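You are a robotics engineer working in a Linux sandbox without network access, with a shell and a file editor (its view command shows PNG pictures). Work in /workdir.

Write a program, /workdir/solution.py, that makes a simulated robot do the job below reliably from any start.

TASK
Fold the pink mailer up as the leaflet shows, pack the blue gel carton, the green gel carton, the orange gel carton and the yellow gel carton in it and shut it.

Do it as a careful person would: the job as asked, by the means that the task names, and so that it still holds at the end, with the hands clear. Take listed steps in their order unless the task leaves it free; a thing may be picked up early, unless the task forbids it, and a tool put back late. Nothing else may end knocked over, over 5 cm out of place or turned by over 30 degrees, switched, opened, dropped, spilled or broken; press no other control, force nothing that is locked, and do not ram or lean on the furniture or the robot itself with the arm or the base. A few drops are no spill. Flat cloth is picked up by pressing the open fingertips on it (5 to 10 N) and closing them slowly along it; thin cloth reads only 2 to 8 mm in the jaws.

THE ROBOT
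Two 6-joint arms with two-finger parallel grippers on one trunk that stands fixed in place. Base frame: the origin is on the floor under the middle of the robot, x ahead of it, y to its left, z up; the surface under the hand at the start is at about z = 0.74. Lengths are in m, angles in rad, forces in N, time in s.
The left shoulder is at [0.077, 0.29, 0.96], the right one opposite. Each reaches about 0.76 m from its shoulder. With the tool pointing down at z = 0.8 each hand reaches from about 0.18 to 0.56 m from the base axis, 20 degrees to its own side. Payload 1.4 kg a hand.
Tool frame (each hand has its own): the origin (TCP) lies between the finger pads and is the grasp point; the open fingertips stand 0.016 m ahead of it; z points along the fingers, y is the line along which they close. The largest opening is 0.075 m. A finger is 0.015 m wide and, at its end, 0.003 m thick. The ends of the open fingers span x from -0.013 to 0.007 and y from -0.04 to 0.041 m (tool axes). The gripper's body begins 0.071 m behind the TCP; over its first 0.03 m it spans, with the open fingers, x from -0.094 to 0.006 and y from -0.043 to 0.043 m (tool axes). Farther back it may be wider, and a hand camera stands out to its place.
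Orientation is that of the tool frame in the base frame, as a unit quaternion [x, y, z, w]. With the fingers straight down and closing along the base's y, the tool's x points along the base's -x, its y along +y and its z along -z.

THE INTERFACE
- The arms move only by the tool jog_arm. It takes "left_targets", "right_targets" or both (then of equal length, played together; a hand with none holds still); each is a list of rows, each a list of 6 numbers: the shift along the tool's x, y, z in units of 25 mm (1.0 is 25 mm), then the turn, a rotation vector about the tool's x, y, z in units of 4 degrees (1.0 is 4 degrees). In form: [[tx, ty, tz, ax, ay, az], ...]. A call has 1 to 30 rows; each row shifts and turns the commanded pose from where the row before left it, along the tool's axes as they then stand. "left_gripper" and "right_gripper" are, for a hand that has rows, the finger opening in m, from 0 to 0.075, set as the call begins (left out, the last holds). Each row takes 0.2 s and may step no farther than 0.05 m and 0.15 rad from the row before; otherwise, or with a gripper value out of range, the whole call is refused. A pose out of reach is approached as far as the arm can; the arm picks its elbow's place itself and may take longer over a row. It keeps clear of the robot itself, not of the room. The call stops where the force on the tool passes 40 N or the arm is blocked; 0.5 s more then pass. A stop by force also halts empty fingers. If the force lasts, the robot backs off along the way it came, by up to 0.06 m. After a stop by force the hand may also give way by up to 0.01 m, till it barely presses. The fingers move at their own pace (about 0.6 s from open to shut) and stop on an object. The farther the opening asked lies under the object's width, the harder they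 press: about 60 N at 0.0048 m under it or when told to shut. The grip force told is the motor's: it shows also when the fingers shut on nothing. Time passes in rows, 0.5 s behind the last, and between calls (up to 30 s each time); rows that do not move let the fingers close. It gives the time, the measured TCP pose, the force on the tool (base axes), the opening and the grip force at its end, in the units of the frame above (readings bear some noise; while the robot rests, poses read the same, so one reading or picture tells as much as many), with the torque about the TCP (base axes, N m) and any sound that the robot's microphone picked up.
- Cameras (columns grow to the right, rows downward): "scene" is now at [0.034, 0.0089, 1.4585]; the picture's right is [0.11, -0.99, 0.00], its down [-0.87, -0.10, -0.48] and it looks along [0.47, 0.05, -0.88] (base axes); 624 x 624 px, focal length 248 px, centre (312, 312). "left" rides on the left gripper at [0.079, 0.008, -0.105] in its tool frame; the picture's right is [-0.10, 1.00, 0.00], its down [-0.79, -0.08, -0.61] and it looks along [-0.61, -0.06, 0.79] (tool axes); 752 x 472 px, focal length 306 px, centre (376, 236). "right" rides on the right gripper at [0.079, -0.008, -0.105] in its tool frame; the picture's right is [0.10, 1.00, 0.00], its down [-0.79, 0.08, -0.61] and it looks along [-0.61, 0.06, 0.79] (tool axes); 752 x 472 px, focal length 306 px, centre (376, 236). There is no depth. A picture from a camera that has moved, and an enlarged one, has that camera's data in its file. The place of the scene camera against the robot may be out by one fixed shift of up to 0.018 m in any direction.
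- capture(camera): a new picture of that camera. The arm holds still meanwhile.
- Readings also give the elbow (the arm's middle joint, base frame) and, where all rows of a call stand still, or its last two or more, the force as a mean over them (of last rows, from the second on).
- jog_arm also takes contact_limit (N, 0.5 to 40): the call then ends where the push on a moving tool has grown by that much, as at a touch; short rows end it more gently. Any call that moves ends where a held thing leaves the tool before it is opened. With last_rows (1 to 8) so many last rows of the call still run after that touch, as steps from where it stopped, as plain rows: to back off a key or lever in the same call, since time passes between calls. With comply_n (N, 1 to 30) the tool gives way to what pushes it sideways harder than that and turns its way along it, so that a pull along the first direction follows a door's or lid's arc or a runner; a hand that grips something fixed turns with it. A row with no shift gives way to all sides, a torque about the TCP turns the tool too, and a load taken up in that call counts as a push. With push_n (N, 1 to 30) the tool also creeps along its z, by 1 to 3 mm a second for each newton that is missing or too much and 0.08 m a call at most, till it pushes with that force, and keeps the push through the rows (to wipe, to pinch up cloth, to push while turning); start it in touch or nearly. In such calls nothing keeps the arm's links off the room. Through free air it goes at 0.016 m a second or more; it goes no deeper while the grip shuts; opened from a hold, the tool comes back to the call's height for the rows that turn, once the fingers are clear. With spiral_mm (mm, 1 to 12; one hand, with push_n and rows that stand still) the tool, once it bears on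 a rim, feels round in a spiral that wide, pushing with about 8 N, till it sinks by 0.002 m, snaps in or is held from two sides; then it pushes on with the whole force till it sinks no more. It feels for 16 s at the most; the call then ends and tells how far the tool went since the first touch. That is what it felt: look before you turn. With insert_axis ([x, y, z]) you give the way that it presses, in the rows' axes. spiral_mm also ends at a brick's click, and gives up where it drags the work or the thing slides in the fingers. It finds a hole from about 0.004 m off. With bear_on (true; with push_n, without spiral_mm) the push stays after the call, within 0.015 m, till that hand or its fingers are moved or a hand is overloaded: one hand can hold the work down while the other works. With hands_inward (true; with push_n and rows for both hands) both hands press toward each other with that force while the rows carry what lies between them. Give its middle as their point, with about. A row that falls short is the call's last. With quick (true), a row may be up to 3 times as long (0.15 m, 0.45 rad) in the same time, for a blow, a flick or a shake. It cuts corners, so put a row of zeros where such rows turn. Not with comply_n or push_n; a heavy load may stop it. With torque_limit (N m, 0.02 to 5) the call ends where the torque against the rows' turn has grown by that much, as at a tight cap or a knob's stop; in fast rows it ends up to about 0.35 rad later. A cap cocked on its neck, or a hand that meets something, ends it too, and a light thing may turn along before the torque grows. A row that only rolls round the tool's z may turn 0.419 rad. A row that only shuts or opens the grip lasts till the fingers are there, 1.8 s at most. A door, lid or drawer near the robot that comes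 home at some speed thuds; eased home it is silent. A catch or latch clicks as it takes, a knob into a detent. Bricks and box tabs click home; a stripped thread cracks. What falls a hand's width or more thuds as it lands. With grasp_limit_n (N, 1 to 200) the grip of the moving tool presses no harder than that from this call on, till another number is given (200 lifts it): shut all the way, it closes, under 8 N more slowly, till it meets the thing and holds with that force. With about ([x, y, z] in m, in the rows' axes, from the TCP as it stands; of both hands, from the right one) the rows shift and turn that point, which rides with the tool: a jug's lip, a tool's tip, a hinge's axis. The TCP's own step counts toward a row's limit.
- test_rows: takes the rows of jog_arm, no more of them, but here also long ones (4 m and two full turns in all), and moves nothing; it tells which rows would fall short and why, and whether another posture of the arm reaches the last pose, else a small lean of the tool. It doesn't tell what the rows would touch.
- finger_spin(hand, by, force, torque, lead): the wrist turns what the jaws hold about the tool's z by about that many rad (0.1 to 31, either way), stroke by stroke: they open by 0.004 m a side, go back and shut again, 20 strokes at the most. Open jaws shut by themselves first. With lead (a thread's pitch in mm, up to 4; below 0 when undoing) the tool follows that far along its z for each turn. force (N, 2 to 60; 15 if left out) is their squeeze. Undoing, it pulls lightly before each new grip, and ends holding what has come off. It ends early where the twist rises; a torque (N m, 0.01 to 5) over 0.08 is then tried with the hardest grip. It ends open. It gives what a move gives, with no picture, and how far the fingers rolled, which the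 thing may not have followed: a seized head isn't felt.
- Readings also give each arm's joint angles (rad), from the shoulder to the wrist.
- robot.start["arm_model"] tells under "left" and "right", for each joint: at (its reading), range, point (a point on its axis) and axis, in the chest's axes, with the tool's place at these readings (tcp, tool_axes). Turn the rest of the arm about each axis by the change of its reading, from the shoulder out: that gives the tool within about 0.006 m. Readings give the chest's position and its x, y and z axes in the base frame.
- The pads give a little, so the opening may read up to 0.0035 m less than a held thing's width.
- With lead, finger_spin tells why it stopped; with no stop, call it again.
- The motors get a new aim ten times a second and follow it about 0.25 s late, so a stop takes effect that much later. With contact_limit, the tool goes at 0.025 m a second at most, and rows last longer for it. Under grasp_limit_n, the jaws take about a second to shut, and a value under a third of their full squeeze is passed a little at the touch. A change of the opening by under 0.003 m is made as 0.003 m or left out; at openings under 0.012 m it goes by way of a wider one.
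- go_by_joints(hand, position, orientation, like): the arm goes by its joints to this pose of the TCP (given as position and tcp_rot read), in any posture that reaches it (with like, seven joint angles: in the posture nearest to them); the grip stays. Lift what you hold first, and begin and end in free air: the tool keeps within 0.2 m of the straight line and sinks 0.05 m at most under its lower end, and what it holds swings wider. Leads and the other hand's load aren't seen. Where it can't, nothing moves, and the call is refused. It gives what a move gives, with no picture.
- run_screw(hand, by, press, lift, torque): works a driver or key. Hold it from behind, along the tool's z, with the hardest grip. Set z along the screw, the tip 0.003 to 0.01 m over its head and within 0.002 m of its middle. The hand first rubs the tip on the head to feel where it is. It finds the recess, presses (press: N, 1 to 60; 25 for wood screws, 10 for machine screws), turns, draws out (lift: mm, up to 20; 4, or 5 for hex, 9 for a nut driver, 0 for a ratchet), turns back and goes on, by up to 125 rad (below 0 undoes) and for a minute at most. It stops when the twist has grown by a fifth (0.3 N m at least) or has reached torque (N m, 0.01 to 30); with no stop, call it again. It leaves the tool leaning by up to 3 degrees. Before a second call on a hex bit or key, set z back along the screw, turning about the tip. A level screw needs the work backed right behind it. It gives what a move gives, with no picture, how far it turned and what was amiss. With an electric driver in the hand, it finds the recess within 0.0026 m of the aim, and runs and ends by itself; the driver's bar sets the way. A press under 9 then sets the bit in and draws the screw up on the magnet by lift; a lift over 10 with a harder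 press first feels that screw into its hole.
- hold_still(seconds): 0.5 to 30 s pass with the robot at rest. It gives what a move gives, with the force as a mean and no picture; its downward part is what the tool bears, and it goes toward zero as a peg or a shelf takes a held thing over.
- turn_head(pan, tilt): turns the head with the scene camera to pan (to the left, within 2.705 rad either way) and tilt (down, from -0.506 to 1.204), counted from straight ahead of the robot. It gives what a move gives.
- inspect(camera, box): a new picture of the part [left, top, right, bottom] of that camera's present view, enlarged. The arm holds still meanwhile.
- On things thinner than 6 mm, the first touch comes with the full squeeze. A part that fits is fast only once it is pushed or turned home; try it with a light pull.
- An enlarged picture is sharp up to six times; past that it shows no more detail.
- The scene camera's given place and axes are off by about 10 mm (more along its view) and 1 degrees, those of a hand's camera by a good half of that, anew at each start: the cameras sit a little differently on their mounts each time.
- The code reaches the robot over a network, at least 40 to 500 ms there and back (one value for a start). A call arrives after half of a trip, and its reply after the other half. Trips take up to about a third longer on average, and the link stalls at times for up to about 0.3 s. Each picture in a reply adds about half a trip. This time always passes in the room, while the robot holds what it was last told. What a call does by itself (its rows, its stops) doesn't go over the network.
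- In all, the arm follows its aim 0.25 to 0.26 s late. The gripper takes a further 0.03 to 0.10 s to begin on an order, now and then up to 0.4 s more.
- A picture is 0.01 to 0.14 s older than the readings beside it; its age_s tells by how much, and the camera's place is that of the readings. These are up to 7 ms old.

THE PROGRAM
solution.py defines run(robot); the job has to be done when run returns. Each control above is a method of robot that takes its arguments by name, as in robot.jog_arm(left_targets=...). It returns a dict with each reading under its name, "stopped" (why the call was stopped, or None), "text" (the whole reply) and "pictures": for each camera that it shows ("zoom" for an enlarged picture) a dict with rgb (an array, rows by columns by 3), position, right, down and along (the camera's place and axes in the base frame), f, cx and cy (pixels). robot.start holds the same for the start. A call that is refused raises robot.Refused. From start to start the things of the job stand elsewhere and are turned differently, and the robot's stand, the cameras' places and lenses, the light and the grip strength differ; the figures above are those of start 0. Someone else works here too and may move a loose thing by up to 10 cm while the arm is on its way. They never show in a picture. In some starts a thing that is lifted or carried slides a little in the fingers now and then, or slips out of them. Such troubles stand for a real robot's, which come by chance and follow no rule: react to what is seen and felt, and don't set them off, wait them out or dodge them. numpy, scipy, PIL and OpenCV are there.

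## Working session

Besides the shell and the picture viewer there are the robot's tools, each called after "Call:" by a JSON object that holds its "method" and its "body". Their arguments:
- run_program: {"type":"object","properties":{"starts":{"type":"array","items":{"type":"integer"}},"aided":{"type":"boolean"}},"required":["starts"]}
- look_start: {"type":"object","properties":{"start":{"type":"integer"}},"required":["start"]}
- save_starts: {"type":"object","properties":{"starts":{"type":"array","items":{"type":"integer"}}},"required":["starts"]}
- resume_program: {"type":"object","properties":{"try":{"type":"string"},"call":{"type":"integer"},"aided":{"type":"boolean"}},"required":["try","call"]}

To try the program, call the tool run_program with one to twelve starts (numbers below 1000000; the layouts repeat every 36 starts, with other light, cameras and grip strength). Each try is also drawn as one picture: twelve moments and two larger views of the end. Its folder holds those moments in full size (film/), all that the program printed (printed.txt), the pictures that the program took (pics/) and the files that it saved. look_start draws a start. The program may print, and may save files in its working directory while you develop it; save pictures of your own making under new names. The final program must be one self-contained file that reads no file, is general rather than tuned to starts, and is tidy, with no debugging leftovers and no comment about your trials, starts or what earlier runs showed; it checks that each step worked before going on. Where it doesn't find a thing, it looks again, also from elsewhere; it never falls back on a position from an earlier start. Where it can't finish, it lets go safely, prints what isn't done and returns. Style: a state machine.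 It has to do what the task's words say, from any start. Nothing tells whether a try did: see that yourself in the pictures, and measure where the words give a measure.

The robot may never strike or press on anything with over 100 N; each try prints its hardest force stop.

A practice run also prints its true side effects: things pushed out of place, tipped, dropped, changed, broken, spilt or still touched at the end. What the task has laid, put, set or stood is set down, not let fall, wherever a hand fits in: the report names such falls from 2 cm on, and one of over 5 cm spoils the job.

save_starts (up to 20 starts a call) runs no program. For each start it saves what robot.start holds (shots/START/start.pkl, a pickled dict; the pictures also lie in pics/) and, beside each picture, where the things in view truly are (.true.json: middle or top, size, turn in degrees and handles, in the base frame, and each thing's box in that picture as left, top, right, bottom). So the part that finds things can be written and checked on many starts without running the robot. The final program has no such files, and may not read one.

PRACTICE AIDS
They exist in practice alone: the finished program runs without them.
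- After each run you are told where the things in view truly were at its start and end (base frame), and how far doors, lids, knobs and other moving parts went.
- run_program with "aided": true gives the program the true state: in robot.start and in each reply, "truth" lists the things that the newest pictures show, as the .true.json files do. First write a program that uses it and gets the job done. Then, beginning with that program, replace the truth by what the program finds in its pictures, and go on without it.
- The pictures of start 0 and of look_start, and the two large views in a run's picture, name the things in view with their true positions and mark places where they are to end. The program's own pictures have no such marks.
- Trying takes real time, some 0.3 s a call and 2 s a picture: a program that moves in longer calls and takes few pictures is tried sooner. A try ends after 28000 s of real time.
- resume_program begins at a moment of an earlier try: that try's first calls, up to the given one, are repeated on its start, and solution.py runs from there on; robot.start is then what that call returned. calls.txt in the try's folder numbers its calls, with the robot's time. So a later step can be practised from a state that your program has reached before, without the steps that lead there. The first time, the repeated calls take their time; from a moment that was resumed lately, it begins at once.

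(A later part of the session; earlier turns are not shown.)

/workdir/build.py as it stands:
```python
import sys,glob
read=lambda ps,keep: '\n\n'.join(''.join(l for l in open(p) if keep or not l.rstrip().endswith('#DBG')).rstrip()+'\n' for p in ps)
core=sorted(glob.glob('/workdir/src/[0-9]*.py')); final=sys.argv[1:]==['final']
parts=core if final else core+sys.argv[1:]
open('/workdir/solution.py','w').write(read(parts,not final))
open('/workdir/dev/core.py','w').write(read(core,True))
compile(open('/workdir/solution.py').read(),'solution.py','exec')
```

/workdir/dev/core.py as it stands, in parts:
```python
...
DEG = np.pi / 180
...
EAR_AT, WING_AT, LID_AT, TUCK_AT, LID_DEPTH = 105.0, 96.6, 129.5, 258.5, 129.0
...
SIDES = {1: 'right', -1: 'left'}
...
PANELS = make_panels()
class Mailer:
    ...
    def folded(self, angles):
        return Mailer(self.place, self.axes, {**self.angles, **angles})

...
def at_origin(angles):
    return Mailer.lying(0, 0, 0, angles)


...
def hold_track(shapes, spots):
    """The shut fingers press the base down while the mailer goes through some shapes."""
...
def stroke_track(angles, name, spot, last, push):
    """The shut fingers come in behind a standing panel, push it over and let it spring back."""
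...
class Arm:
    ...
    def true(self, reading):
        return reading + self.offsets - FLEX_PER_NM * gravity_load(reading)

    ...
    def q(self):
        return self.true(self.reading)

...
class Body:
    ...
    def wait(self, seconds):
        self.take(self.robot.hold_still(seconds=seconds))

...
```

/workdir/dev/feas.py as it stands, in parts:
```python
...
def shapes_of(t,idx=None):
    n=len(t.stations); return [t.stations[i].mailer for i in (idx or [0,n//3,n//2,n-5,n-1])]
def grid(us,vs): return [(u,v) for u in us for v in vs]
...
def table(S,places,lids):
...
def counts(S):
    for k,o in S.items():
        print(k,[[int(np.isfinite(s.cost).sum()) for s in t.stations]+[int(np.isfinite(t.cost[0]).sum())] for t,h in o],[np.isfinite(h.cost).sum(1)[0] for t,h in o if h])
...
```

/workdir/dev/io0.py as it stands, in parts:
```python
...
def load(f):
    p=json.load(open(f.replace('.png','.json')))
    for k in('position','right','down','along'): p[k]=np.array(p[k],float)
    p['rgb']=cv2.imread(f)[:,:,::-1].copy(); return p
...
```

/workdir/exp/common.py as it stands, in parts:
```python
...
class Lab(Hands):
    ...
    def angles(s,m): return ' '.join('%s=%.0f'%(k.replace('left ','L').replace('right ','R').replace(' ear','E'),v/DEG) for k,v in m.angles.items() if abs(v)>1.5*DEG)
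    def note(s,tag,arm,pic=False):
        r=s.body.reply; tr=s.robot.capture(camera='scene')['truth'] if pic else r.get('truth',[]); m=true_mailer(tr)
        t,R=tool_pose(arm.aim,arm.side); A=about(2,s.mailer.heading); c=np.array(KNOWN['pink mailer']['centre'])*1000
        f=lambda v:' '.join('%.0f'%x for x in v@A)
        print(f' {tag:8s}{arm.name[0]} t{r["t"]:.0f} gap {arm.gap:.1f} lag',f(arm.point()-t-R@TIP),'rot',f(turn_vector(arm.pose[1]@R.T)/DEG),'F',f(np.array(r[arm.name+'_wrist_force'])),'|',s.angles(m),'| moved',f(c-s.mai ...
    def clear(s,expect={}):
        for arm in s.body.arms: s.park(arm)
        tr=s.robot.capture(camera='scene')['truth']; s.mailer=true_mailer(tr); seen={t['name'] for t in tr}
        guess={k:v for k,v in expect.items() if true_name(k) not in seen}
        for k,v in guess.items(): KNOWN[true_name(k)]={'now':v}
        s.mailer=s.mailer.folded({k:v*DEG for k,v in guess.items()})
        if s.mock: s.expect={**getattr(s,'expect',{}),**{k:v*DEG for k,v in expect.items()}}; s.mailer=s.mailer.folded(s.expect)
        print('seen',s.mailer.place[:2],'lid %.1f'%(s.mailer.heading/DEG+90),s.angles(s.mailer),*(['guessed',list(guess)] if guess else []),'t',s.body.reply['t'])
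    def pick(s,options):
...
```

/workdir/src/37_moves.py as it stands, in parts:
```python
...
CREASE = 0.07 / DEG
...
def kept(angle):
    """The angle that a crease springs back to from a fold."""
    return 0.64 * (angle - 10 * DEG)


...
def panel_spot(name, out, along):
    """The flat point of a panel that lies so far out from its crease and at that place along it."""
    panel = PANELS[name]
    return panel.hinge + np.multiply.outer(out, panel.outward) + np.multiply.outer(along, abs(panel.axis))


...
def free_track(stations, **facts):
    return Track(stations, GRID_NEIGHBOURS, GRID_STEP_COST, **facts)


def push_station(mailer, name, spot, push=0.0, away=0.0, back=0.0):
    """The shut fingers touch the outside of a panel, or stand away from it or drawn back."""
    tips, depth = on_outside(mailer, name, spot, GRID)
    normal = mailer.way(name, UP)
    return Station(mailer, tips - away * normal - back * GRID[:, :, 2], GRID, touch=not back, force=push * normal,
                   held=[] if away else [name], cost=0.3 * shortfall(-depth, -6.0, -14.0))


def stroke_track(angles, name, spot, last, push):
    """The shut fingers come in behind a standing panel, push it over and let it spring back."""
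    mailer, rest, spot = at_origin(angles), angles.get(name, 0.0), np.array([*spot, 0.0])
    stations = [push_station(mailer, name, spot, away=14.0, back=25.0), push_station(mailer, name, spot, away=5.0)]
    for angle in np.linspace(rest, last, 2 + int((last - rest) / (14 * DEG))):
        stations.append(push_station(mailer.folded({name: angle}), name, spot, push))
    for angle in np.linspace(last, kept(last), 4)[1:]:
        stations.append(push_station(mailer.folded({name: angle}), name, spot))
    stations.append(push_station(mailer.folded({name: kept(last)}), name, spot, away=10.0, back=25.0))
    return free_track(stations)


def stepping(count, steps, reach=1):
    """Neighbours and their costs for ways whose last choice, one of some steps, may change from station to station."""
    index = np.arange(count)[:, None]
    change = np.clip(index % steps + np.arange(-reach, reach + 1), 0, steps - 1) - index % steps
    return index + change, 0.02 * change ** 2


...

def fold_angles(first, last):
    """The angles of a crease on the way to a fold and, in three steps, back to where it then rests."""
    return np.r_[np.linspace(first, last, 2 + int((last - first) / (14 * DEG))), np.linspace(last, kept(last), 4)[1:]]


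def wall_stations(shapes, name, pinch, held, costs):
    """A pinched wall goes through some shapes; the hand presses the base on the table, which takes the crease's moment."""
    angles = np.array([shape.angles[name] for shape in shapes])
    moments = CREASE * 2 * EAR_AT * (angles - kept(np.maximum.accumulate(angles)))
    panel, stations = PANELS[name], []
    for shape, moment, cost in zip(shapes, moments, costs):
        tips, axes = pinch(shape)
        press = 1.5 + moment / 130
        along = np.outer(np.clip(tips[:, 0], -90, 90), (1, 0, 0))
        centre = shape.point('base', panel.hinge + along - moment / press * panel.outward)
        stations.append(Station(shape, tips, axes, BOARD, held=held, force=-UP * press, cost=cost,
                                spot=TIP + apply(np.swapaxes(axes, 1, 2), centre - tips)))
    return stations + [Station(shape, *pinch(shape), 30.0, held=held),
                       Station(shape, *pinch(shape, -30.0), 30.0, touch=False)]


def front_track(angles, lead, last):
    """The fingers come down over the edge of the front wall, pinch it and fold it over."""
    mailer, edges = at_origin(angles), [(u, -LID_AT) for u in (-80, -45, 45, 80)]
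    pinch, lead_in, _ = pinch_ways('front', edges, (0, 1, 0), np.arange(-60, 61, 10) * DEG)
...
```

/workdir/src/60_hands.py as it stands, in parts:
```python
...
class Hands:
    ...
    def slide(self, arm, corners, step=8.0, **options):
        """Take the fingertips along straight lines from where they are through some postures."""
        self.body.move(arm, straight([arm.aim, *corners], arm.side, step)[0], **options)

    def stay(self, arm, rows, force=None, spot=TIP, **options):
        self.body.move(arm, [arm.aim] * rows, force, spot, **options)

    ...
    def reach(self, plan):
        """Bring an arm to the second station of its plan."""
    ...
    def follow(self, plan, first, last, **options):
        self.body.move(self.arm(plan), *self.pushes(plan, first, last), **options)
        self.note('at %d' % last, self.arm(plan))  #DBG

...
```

```bash
cd /workdir
tail -2 runs/029_start7/calls.txt; cd dev && cat > f3.py <<'E'
from feas import *
A={**dict.fromkeys(PANELS,0.0),'front':83*DEG,'back':80*DEG}
S={}
t0=time.time()
for wall,v in(('back',1),('front',-1)):
  for sd,nm in SIDES.items():
    n=f'{nm} {wall} ear'
    t=stroke_track(A,n,(sd*157,v*98),138*DEG,5.0)
    h=hold_track(shapes_of(t),grid([-70,-35,0,35,70],[-30,0,30]))
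    S[n]=[(t,h)]; A={**A,n:82*DEG}
print(time.time()-t0)
counts(S)
table(S,[(404,-75),(350,0),(380,80),(340,150),(300,200)],[0,24,45,70])
E
python3 f3.py
```

```text
109 292.9 s jog_arm
110 293.6 s capture
3.146277666091919
right back ear [[560, 353, 352, 370, 390, 422, 437, 445, 434, 419, 400, 394, 378, 395, 414, 437, 656, 537]] [np.int64(1181)]
left back ear [[560, 353, 352, 370, 390, 422, 437, 445, 434, 419, 400, 394, 376, 395, 414, 437, 656, 537]] [np.int64(974)]
right front ear [[802, 689, 678, 710, 738, 757, 724, 655, 573, 492, 416, 388, 390, 394, 460, 577, 708, 801]] [np.int64(839)]
left front ear [[802, 689, 678, 710, 738, 757, 724, 655, 573, 492, 416, 388, 389, 394, 460, 577, 708, 801]] [np.int64(765)]
                     RBear   LBear   RFear   LFear
 404  -75 lid   0    0.03R   0.02L   0.02R   0.01L 1.3s
 404  -75 lid  24    0.07R   0.02L   0.02R   0.05L 1.1s
 404  -75 lid  45     -      0.06L   0.04R   0.09L 1.4s
 404  -75 lid  70     -      0.18L   0.08R   0.22L 1.4s
 350    0 lid   0    0.02R   0.02L   0.00R   0.00L 1.3s
 350    0 lid  24    0.02R   0.06L   0.00R   0.15L 1.4s
 350    0 lid  45     -      0.18L   0.00R    -    1.0s
 350    0 lid  70     -       -      0.04R    -    0.8s
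 380   80 lid   0    0.02R   0.03L   0.01R   0.02L 1.3s
 380   80 lid  24    0.05R   0.04L   0.00R   0.07L 1.3s
 380   80 lid  45     -      0.16L   0.00R   0.16L 1.3s
 380   80 lid  70     -       -      0.05R   0.74L 1.5s
 340  150 lid   0    0.02R   0.04L   0.02R   0.03L 1.0s
 340  150 lid  24    0.03R   0.05L   0.00R    -    1.1s
 340  150 lid  45     -      0.25L   0.00R    -    1.1s
 340  150 lid  70     -       -      0.04R    -    1.0s
 300  200 lid   0    0.02R   0.05L   0.08R   0.06L 1.5s
 300  200 lid  24    0.02R   0.08L   0.00R    -    1.4s
 300  200 lid  45     -       -      0.00R    -    1.3s
 300  200 lid  70     -       -      0.10R    -    1.3s
```

```bash
cd /workdir && python3 - <<'E'
p='src/37_moves.py'; s=open(p).read()
a=s.index("def stroke_track"); b=s.index("def stepping")
s=s[:a]+'''def fold_angles(first, last):
    """The angles of a crease on the way to a fold and, in three steps, back to where it then rests."""
    return np.r_[np.linspace(first, last, 2 + int((last - first) / (14 * DEG))), np.linspace(last, kept(last), 4)[1:]]


def crease_moments(name, angles, rest):
    """The moment of a panel's crease while it goes through some angles."""
    outline, panel = PANELS[name].outline, PANELS[name]
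    length = np.ptp(outline[abs((outline - panel.hinge) @ panel.outward) < 0.1] @ panel.axis)
    return CREASE * length * (angles - np.maximum(kept(np.maximum.accumulate(angles)), rest))


def stroke_track(angles, name, out, along, last):
    """The shut fingers come in behind a standing panel, push it over and let it spring back."""
    mailer, spot, folds = at_origin(angles), panel_spot(name, out, along), fold_angles(angles[name], last)
    shapes = [mailer.folded({name: angle}) for angle in folds]
    stations = [push_station(mailer, name, spot, away=14.0, back=25.0), push_station(mailer, name, spot, away=6.0)]
    stations += [push_station(shape, name, spot, moment / out)
                 for shape, moment in zip(shapes, crease_moments(name, folds, angles[name]))]
    stations.append(push_station(shapes[-1], name, spot, away=10.0, back=25.0))
    return free_track(stations)


'''+s[b:]
a=s.rindex("def fold_angles"); b=s.index("def wall_stations")
s=s[:a]+s[b:]
s=s.replace("    moments = CREASE * 2 * EAR_AT * (angles - kept(np.maximum.accumulate(angles)))\n","    moments = crease_moments(name, angles, 0.0)\n")
open(p,'w').write(s)
p='src/60_hands.py'; s=open(p).read()
s+='''
    def hold(self, plan):
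        """Press the base down with the shut fingers."""
        arm = self.reach(plan)
        self.stay(arm, 6, np.outer([0.15, 0.3, 0.5, 0.75, 1, 1], plan.track.stations[1].force))
        self.note('hold', arm)  #DBG

    def unhold(self, plan):
        arm = self.arm(plan)
        self.stay(arm, 5, np.outer([0.75, 0.5, 0.3, 0.15, 0], plan.track.stations[1].force))
        self.slide(arm, plan.q[2:])

    def stroke(self, plan, holder):
        """Push a panel far over with the fingertips and wait till its crease has given."""
        self.hold(holder)
        arm, top = self.reach(plan), len(plan.q) - 5
        for k in range(1, top, 3):
            self.follow(plan, k, min(k + 3, top))
        self.body.wait(9)
        self.note('held', arm, True)  #DBG
        self.follow(plan, top, top + 4)
        self.unhold(holder)
'''
open(p,'w').write(s)
E
cat > exp/a.py <<'E'
def steps(lab):
    A=lambda:lab.mailer.angles
    lab.clear({'front':83,'back':80})
    for wall,v in(('back',1),('front',-1)):
      for sd,nm in SIDES.items():
        n=f'{nm} {wall} ear'
        t=stroke_track(A(),n,52.,v*98.,140*DEG)
        h=hold_track(shapes_of(t),grid([-70,-35,0,35,70],[-30,0,30]))
        lab.stroke(*lab.pick([(t,h)])); lab.clear({n:82})
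E
cat >> exp/common.py <<'E'
def shapes_of(t):
    n=len(t.stations); return [t.stations[i].mailer for i in [0,n//3,n//2,n-5,n-1]]
def grid(us,vs): return [(u,v) for u in us for v in vs]
E
python3 build.py exp/common.py exp/a.py && python3 dev/mock.py 7 | grep -v "^ "
```

```text
seen [401.8 -69. ] lid 18.5  t 8.0
seen [401.8 -69. ] lid 18.5 front=83 back=80 t 8.0
plan right cost 0.05 tip [157.   84.9  28.7] z [-6.9  2.7 -6.7] x [-5.1  4.7  7.2]
plan left cost 0.02 tip [-70.  -30.    3.4] z [ 4.  -0.6 -9.1] x [-7.5 -6.  -2.9]
seen [401.8 -69. ] lid 18.5 front=83 back=80 RbackE=82 guessed ['right back ear'] t 64.10000000000001
plan left cost 0.02 tip [-157.    81.3   29.4] z [ 8.7 -0.  -5. ] x [ 1.5 -9.5  2.7]
plan right cost 0.00 tip [ 70.  -30.    1.4] z [ -0.   0. -10.] x [10. -0. -0.]
seen [401.8 -69. ] lid 18.5 front=83 back=80 RbackE=82 LbackE=82 t 119.70000000000003
plan right cost 0.00 tip [157.  -78.4  30.3] z [-5.9  0.  -8.1] x [-8.1  0.   5.9]
plan left cost 0.02 tip [-70.  -30.    3.4] z [ 4.  -0.6 -9.1] x [-7.5 -6.  -2.9]
seen [401.8 -69. ] lid 18.5 front=83 back=80 RfrontE=82 RbackE=82 LbackE=82 t 172.29999999999998
plan left cost 0.01 tip [-157.   -80.5   30. ] z [ 7.2 -1.7 -6.7] x [-6.3  2.4 -7.4]
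plan right cost 0.00 tip [ 70.  -30.    1.4] z [ -0.   0. -10.] x [10. -0. -0.]
seen [401.8 -69. ] lid 18.5 front=83 back=80 RfrontE=82 RbackE=82 LfrontE=82 LbackE=82 t 232.49999999999991
start 7 sim 232 calls 67 cpu 7.0
```

Call:
{"method": "resume_program", "body": {"try": "029_start7", "call": 110, "aided": true}}

```text
start 7: the program ran to its end; ended at 592 s after 106 calls; force stops 0; side effects: none; picture: runs/030_start7/film.png
truly, at the start (base frame, m): pink mailer middle [0.402, -0.069, 0.741], turned -71.0 degrees; blue gel carton middle [0.419, -0.454, 0.766], turned -90.0 degrees; pink mailer inside top [0.406, -0.068, 0.743], turned -71.0 degrees; green gel carton middle [0.489, -0.457, 0.766], turned -95.0 degrees; orange gel carton middle [0.559, -0.461, 0.766], turned -92.0 degrees; yellow gel carton middle [0.629, -0.465, 0.766], turned -96.0 degrees; pink mailer front wall middle [0.309, -0.1, 0.741], turned to 0.0 degrees (shut 90.0, open 0.0); pink mailer left front ear middle [0.267, 0.028, 0.741], turned to -0.0 degrees (shut 90.0, open 0.0); pink mailer left outer wall middle [0.357, 0.064, 0.741], turned to 0.0 degrees (shut 90.0, open 0.0); pink mailer left wall top middle [0.346, 0.097, 0.741], turned to 0.0 degrees (shut 90.0, open 0.0); pink mailer left inner wall middle [0.335, 0.129, 0.741], turned to 0.0 degrees (shut 90.0, open 0.0); pink mailer right front ear middle [0.353, -0.227, 0.741], turned to -0.0 degrees (shut 90.0, open 0.0); pink mailer back wall middle [0.495, -0.038, 0.741], turned to -0.0 degrees (shut 90.0, open 0.0); pink mailer left back ear middle [0.451, 0.09, 0.741], turned to 0.0 degrees (shut 90.0, open 0.0); pink mailer right outer wall middle [0.446, -0.202, 0.741], turned to 0.0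 degrees (shut 90.0, open 0.0); pink mailer right wall top middle [0.458, -0.235, 0.741], turned to 0.0 degrees (shut 90.0, open 0.0)
truly, at the end (base frame, m): pink mailer middle [0.404, -0.076, 0.741], turned -66.0 degrees; blue gel carton middle [0.419, -0.454, 0.766], turned -90.0 degrees; pink mailer inside top [0.408, -0.074, 0.743], turned -66.0 degrees; green gel carton middle [0.489, -0.457, 0.766], turned -95.0 degrees; orange gel carton middle [0.559, -0.461, 0.766], turned -92.0 degrees; yellow gel carton middle [0.629, -0.465, 0.766], turned -96.0 degrees; carton board middle [0.524, -0.459, 0.744], turned -93.0 degrees
truly, parts that move: pink mailer front wall turns from 90 (shut) to 0 (open) degrees: 0 at the start, 0 to 88.6 on the way, 72.9 at the end; pink mailer left front ear turns from 90 (shut) to 0 (open) degrees: -0 at the start, -1.2 to 155.2 on the way, 155.2 at the end; pink mailer left outer wall turns from 90 (shut) to 0 (open) degrees: 0 at the start, 0 to 1.7 on the way, 0.4 at the end; pink mailer left wall top turns from 90 (shut) to 0 (open) degrees: 0 at the start, 0 to 0.2 on the way, 0.2 at the end; pink mailer left inner wall turns from 90 (shut) to 0 (open) degrees: 0 at the start, 0 to 0 on the way, 0 at the end; pink mailer right front ear turns from 90 (shut) to 0 (open) degrees: -0 at the start, -1.1 to 159.6 on the way, 95.4 at the end; pink mailer back wall turns from 90 (shut) to 0 (open) degrees: -0 at the start, -0 to 138.8 on the way, 64.7 at the end; pink mailer left back ear turns from 90 (shut) to 0 (open) degrees: 0 at the start, -18.3 to 146.5 on the way, 87.2 at the end
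7 | moved 1 -0 -0 0
seen [404. -76.] lid 24.0 front=83 back=64 RbackE=86 LbackE=82 guessed ['left back ear'] t 445.4
plan right cost 0.00 tip [156.8 -79.5  30.1] z [-5.9 -0.  -8.1] x [-8.1  0.   5.9]
plan left cost 0.02 tip [-70.  -30.    3.5] z [ 3.1 -2.7 -9.1] x [-9.5 -0.4 -3.1]
 hold    l t464 gap 0.0 lag -1 -0 -3 rot 0 0 -0 F 2 0 18 | front=83 back=65 RbackE=86 LbackE=87 | moved -1 0 -0 0
 at 4    r t478 gap 0.0 lag -2 -2 -1 rot -0 0 0 F -3 -6 2 | front=89 back=65 RfrontE=22 RbackE=86 LbackE=87 | moved -1 0 -0 0
 at 7    r t480 gap 0.0 lag -5 1 0 rot 0 1 0 F 1 -1 1 | front=89 back=65 RfrontE=69 RbackE=86 LbackE=87 | moved -1 0 -0 0
 at 10   r t483 gap 0.0 lag -11 -7 1 rot -2 2 1 F 4 4 -2 | front=79 back=65 RfrontE=116 RbackE=86 LbackE=87 | moved -1 0 -0 0
 at 13   r t486 gap 0.0 lag -13 -20 -0 rot -5 2 1 F 4 4 -2 | front=74 back=65 RfrontE=159 RbackE=86 LbackE=87 | moved -1 0 -0 0
 held    r t496 gap 0.0 lag -14 -20 1 rot -5 2 1 F 3 3 -2 | front=74 back=65 RfrontE=160 RbackE=86 LbackE=87 | moved -1 0 -0 -0
 at 17   r t502 gap 0.0 lag -1 -1 -0 rot -0 0 -0 F -3 -4 1 | front=74 back=65 RfrontE=95 RbackE=86 LbackE=87 | moved -1 0 -0 -0
seen [404. -75.] lid 24.0 front=74 back=65 RfrontE=82 RbackE=86 LbackE=87 guessed ['right front ear'] t 516.5
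plan left cost 0.01 tip [-156.8  -85.8   27.3] z [ 5.9 -0.  -8.1] x [-7.7  3.1 -5.6]
plan right cost 0.00 tip [ 70. -30.   2.] z [ 1.8  1.  -9.8] x [ 3.1 -9.5 -0.4]
 hold    r t534 gap 0.0 lag -1 -1 -1 rot -0 0 -0 F -1 -1 20 | front=74 back=65 RfrontE=95 RbackE=86 LbackE=87 | moved 0 0 -0 -0
 at 4    l t551 gap 0.0 lag -1 1 0 rot 0 -0 0 F -2 -3 -3 | front=81 back=65 RfrontE=95 RbackE=86 LfrontE=17 LbackE=87 | moved 0 0 -0 0
 at 7    l t553 gap 0.0 lag 6 3 4 rot 1 -1 -0 F -5 -3 1 | front=84 back=65 RfrontE=95 RbackE=86 LfrontE=64 LbackE=87 | moved 0 0 -0 0
 at 10   l t556 gap 0.0 lag 19 0 12 rot 1 -4 -1 F -4 -0 2 | front=84 back=65 RfrontE=95 RbackE=86 LfrontE=109 LbackE=87 | moved 1 -0 -0 0
 at 13   l t559 gap 0.0 lag 13 -16 4 rot -2 -3 -2 F -3 1 0 | front=73 back=65 RfrontE=95 RbackE=86 LfrontE=155 LbackE=87 | moved 1 -0 -0 0
 held    l t569 gap 0.0 lag 14 -17 5 rot -2 -3 -3 F -4 -0 0 | front=73 back=65 RfrontE=95 RbackE=86 LfrontE=155 LbackE=87 | moved 1 -0 -0 0
 at 17   l t575 gap 0.0 lag 1 -0 -0 rot 0 -0 -0 F 4 1 -2 | front=73 back=65 RfrontE=95 RbackE=86 LfrontE=155 LbackE=87 | moved 1 -0 -0 0
seen [404. -76.] lid 24.0 front=73 back=65 RfrontE=95 RbackE=86 LfrontE=82 LbackE=87 guessed ['left front ear'] t 590.5
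```

```bash
cd /workdir && head -28 runs/030_start7/printed.txt; ls runs/030_start7/pics | head -30
```

```text
seen [404. -75.] lid 24.0  t 297.0
seen [404. -75.] lid 24.0 front=83 back=80 guessed ['front', 'back'] t 297.0
plan right cost 0.05 tip [157.   84.9  28.7] z [-6.9  2.7 -6.7] x [-5.1  4.7  7.2]
plan left cost 0.02 tip [-70.  -30.    3.5] z [ 3.1 -2.7 -9.1] x [-9.5 -0.4 -3.1]
 hold    l t317 gap 0.0 lag -1 2 -3 rot 0 0 -0 F -1 -1 18 | front=83 back=80 | moved 0 0 -0 -0
 at 4    r t332 gap 0.0 lag -3 -2 -3 rot -1 0 0 F 5 7 -4 | front=83 back=80 RbackE=31 | moved 0 0 -0 -0
 at 7    r t335 gap 0.0 lag -7 -4 -2 rot -1 1 0 F 7 6 -4 | front=83 back=80 RbackE=82 | moved 0 0 -0 -0
 at 10   r t339 gap 0.0 lag -10 -1 3 rot 0 1 1 F -4 -5 3 | front=83 back=73 RbackE=121 | moved 0 0 -0 -0
 at 12   r t341 gap 0.0 lag -6 8 5 rot 2 1 0 F 1 -1 0 | front=83 back=69 RbackE=145 | moved 0 0 -0 -0
 held    r t351 gap 0.0 lag -7 8 5 rot 2 1 1 F -1 -2 0 | front=83 back=69 RbackE=145 | moved 0 0 -0 -0
 at 16   r t358 gap 0.0 lag -2 0 0 rot -0 0 0 F -1 0 -0 | front=83 back=69 RbackE=86 | moved 0 0 -0 -0
seen [404. -75.] lid 24.0 front=83 back=69 RbackE=82 guessed ['right back ear'] t 375.4
plan left cost 0.02 tip [-157.1   84.9   26.6] z [ 8.7  0.  -5. ] x [-4.  -5.9 -7. ]
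plan right cost 0.00 tip [ 70. -30.   2.] z [ 1.8  1.  -9.8] x [ 3.1 -9.5 -0.4]
 hold    r t391 gap 0.0 lag -2 -1 -1 rot -0 0 -0 F -0 -1 21 | front=83 back=69 RbackE=86 | moved 0 0 -0 -0
 at 4    l t406 gap 0.0 lag 0 -5 0 rot -1 -0 -1 F -0 3 -3 | front=83 back=69 RbackE=86 LbackE=30 | moved 0 0 -0 -0
 at 7    l t410 gap 0.0 lag 5 -2 7 rot 0 -1 -1 F -1 1 -4 | front=83 back=69 RbackE=86 LbackE=75 | moved 0 0 -0 -0
 at 10   l t413 gap 0.0 lag 10 6 12 rot 2 -3 0 F -4 -2 1 | front=83 back=69 RbackE=86 LbackE=121 | moved 0 0 -0 0
 at 12   l t416 gap 0.0 lag 7 15 12 rot 3 -2 2 F -3 -2 2 | front=83 back=65 RbackE=86 LbackE=146 | moved 0 0 -0 0
 held    l t426 gap 0.0 lag 7 15 13 rot 3 -2 2 F -2 -2 2 | front=83 back=64 RbackE=86 LbackE=146 | moved 0 0 -0 0
 at 16   l t432 gap 0.0 lag -1 0 -1 rot 0 -0 -0 F 2 1 -3 | front=83 back=64 RbackE=86 LbackE=87 | moved 1 -0 -0 0
seen [404. -76.] lid 24.0 front=83 back=64 RbackE=86 LbackE=82 guessed ['left back ear'] t 445.4
plan right cost 0.00 tip [156.8 -79.5  30.1] z [-5.9 -0.  -8.1] x [-8.1  0.   5.9]
plan left cost 0.02 tip [-70.  -30.    3.5] z [ 3.1 -2.7 -9.1] x [-9.5 -0.4 -3.1]
 hold    l t464 gap 0.0 lag -1 -0 -3 rot 0 0 -0 F 2 0 18 | front=83 back=65 RbackE=86 LbackE=87 | moved -1 0 -0 0
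 at 4    r t478 gap 0.0 lag -2 -2 -1 rot -0 0 0 F -3 -6 2 | front=89 back=65 RfrontE=22 RbackE=86 LbackE=87 | moved -1 0 -0 0
 at 7    r t480 gap 0.0 lag -5 1 0 rot 0 1 0 F 1 -1 1 | front=89 back=65 RfrontE=69 RbackE=86 LbackE=87 | moved -1 0 -0 0
 at 10   r t483 gap 0.0 lag -11 -7 1 rot -2 2 1 F 4 4 -2 | front=79 back=65 RfrontE=116 RbackE=86 LbackE=87 | moved -1 0 -0 0
145_scene.json
145_scene.png
146_scene.json
146_scene.png
149_scene.json
149_scene.png
150_scene.json
150_scene.png
172_scene.json
172_scene.png
180_scene.json
180_scene.png
201_scene.json
201_scene.png
207_scene.json
207_scene.png
228_scene.json
228_scene.png
234_scene.json
234_scene.png
254_scene.json
254_scene.png
260_scene.json
260_scene.png
```

```bash
cd /workdir && ls runs/030_start7/film; python3 - <<'E'
from PIL import Image
import glob
fs=sorted(glob.glob('runs/030_start7/film/*'))
for f in fs[-3:]: print(f,Image.open(f).size if f.endswith('png') or f.endswith('jpg') else '')
a=Image.open('runs/030_start7/pics/260_scene.png').crop((230,170,470,410)).resize((840,840),Image.LANCZOS); a.save('pics/a.png')
E
```

```text
00_231s.png
01_258s.png
02_294s.png
03_298s.png
04_315s.png
05_352s.png
06_376s.png
07_426s.png
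08_471s.png
09_496s.png
10_570s.png
11_592s.png
runs/030_start7/film/09_496s.png (640, 400)
runs/030_start7/film/10_570s.png (640, 400)
runs/030_start7/film/11_592s.png (640, 400)
```

View /workdir/runs/030_start7/film.png

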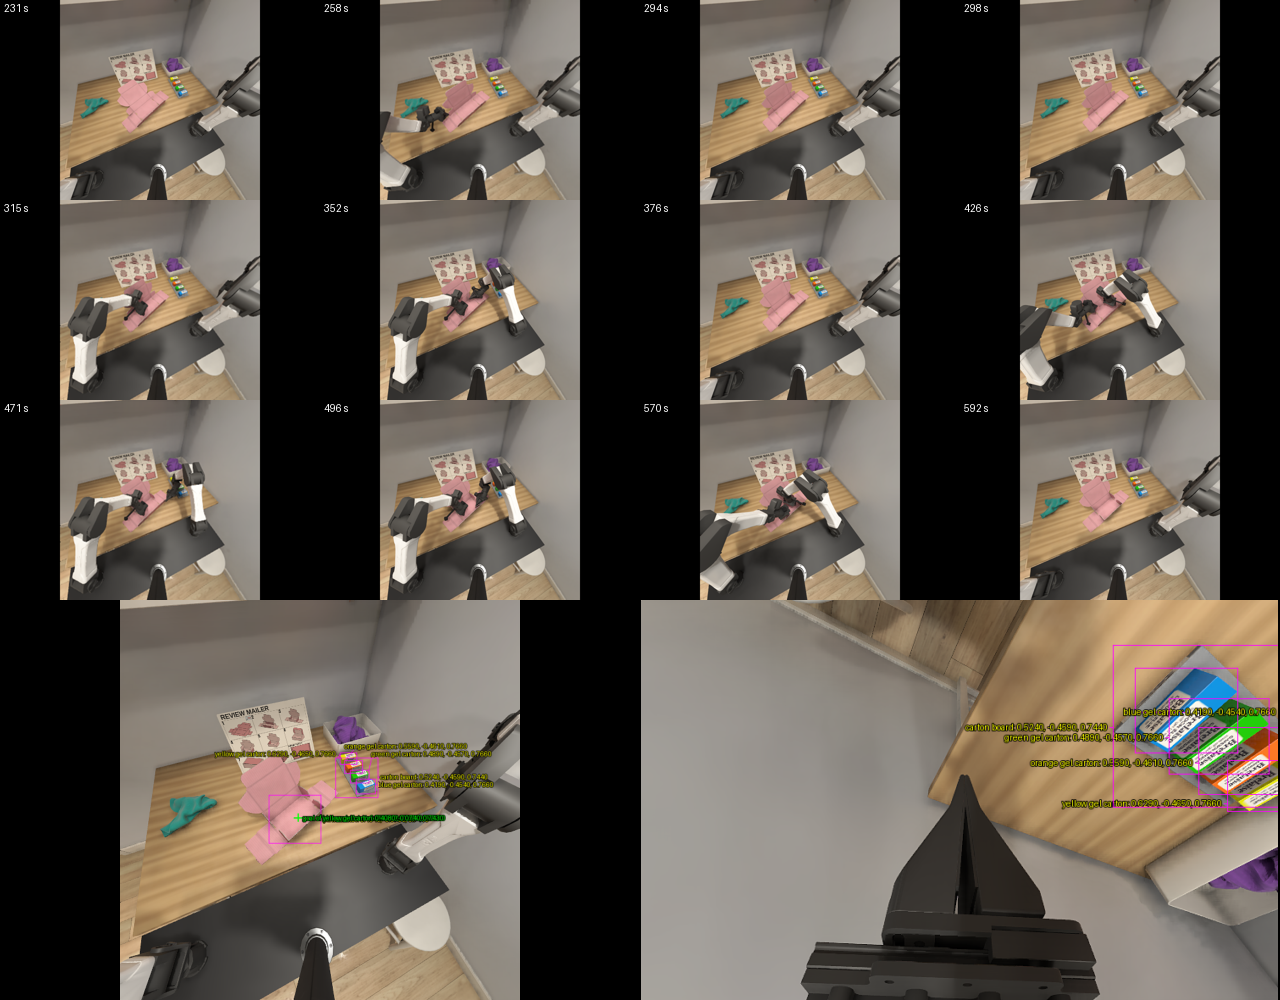

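View /workdir/pics/a.png

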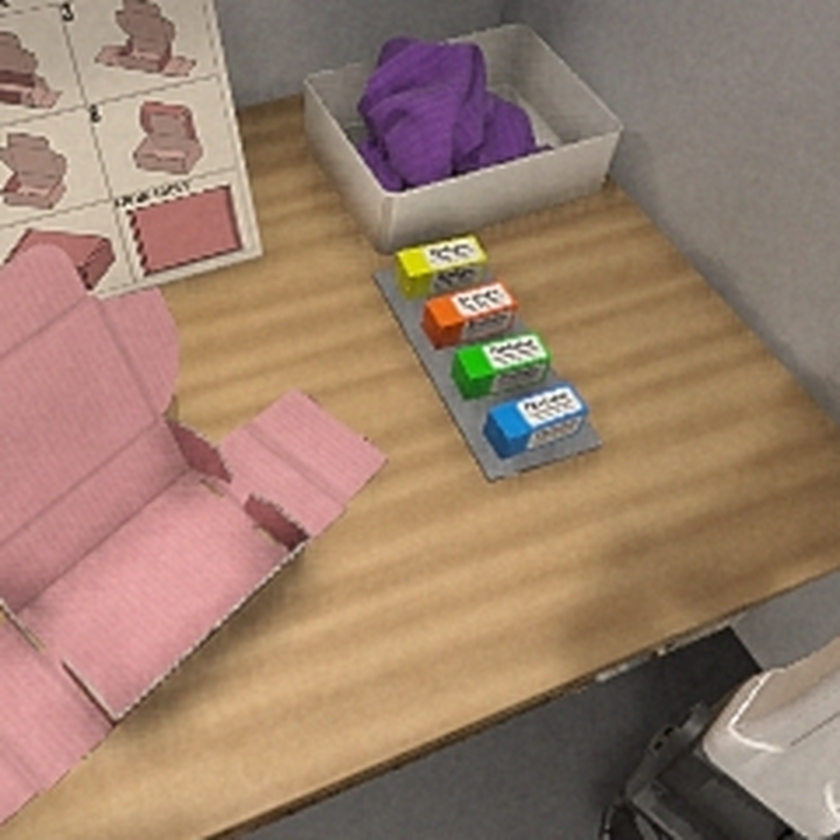

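```bash
cd /workdir && tail -32 runs/026_start7/printed.txt | cut -c1-170; python3 - <<'E'
import json
d=json.load(open('/workdir/shots/7/pics/000_scene.true.json'))
for t in d['things']:
    if 'front wall' in t['name'] or 'left front ear' in t['name']: print(t)
print({k:v for k,v in d.items() if k!='things'})
E
```

```text
plan left cost 0.16 tip [-90.  -96.    1.4] z [ 2.6  0.4 -9.7] x [-9.7  0.1 -2.6]
 shut    l t38 gap 58.1 lag -3 -6 -2 rot -1 1 -1 F 0 -2 23 |  | moved -0 -1 1 -1
 roll    l t42 gap 56.6 lag -3 -5 -2 rot -0 1 -1 F -1 -3 22 | front=15 | moved -0 -1 1 -1
 roll    l t45 gap 56.6 lag -2 -2 -4 rot 1 0 -1 F -3 -4 22 | front=30 | moved -0 -1 1 -1
 roll    l t48 gap 56.2 lag -1 -1 -5 rot 1 0 -1 F -3 -5 22 | front=45 | moved 0 0 1 -1
 off     l t60 gap 57.4 lag -1 0 -2 rot -0 -0 0 F -0 -1 -2 | front=23 | moved 0 0 1 -0
seen [402. -69.] lid 19.0 front=23 call 24
plan left cost 0.03 tip [-36.  -82.7  44.6] z [ 5.   3.  -8.1] x [-8.7  1.7 -4.7]
 pinch   l t83 gap 2.7 lag 13 2 8 rot 1 -2 -1 F 1 -1 -2 | front=65 back=2 | moved 7 3 6 1
 fold 82 l t85 gap 2.7 lag 2 -5 -3 rot -2 -1 0 F -2 -1 9 | front=82 | moved -0 -1 -0 1
 fold 105l t88 gap 2.7 lag 1 -2 -3 rot -2 -0 0 F 0 -2 9 | front=106 | moved -0 -1 -0 1
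 fold 140l t92 gap 2.7 lag 2 -2 -4 rot -0 -0 -0 F -2 -5 11 | front=140 RfrontE=-5 LfrontE=-5 | moved -0 -1 -0 1
 held    l t102 gap 2.7 lag 2 -1 -5 rot -0 -0 -0 F -1 -5 10 | front=141 RfrontE=-10 LfrontE=-10 | moved -0 -1 -0 1
 fold 98 l t107 gap 2.7 lag 1 -2 -3 rot -1 -0 1 F 5 3 10 | front=100 | moved -3 0 1 2
 fold 83 l t109 gap 2.7 lag 1 -1 -0 rot -0 -1 0 F -1 0 -0 | front=84 | moved -3 0 1 1
 off     l t113 gap 29.6 lag -0 0 -1 rot -0 -0 -0 F 6 1 -1 | front=84 | moved -3 0 1 1
seen [401. -66.] lid 20.0 front=84 call 40
plan left cost 0.33 tip [-141.    88.    82.1] z [ 8.1 -3.7 -4.5] x [-4.7 -8.8 -1.2]
plan right cost 0.00 tip [ 83.1 -71.5  45. ] z [ 1.7  1.1 -9.8] x [ 9.8 -0.2  1.7]
 pinch   r t138 gap 2.7 lag -1 -0 1 rot 0 -0 0 F 1 -4 2 | front=83 | moved -0 -1 1 -0
 tipped  r t141 gap 2.7 lag -2 -1 -1 rot -0 -0 1 F -1 -0 7 | front=52 | moved -1 -2 1 1
 at      l t155 gap 44.5 lag 1 -1 2 rot -0 -0 -0 F -0 -1 2 | front=52 | moved -1 4 -28 1
 pinch   l t158 gap 0.0 lag -0 0 -1 rot -0 0 -0 F 1 5 -1 | front=52 | moved -1 4 -28 1
 fold 28 l t171 gap 0.0 lag -1 -0 -1 rot -0 0 -0 F 1 5 -2 | front=67 | moved -0 -4 1 0
 fold 60 l t174 gap 0.0 lag -35 -8 -42 rot -1 11 2 F 1 3 1 | front=67 | moved -0 -4 1 0
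 fold 100l t179 gap 0.0 lag -33 -5 -40 rot -1 10 3 F 2 3 1 | front=67 | moved -0 -4 1 0
 fold 140l t183 gap 0.0 lag -36 -9 -38 rot -2 9 2 F 1 2 8 | front=67 | moved 6 -12 1 4
 held    l t193 gap 0.0 lag -36 -9 -37 rot -2 9 2 F -0 3 8 | front=67 | moved 6 -12 1 4
 fold 98 l t198 gap 0.0 lag -37 -30 -42 rot -6 11 2 F -1 -8 7 | front=67 | moved 6 -12 1 4
 fold 83 l t201 gap 0.0 lag -2 -0 -4 rot -1 1 0 F -1 -0 0 | front=67 | moved 6 -12 1 4
 off     l t205 gap 30.0 lag 0 -1 -0 rot -0 0 0 F 1 3 -2 | front=67 | moved 6 -12 1 4
seen [392. -76.] lid 24.0 front=67 call 68
{'name': 'pink mailer front wall', 'centre': [0.309, -0.1, 0.741], 'moves': 'turns', 'axis': [-0.32, 0.95, 0.0], 'pivot': [0.339, -0.09, 0.741], 'now': 0.0, 'shut_open': [90.0, 0.0], 'box': [256, 333, 328, 396]}
{'name': 'pink mailer left front ear', 'centre': [0.267, 0.028, 0.741], 'handles': [[0.263, 0.053, 0.741]], 'moves': 'turns', 'axis': [0.95, 0.32, 0.0], 'pivot': [0.275, -0.001, 0.741], 'now': -0.0, 'shut_open': [90.0, 0.0], 'box': [238, 380, 269, 407]}
{'time_s': 0.0}
```

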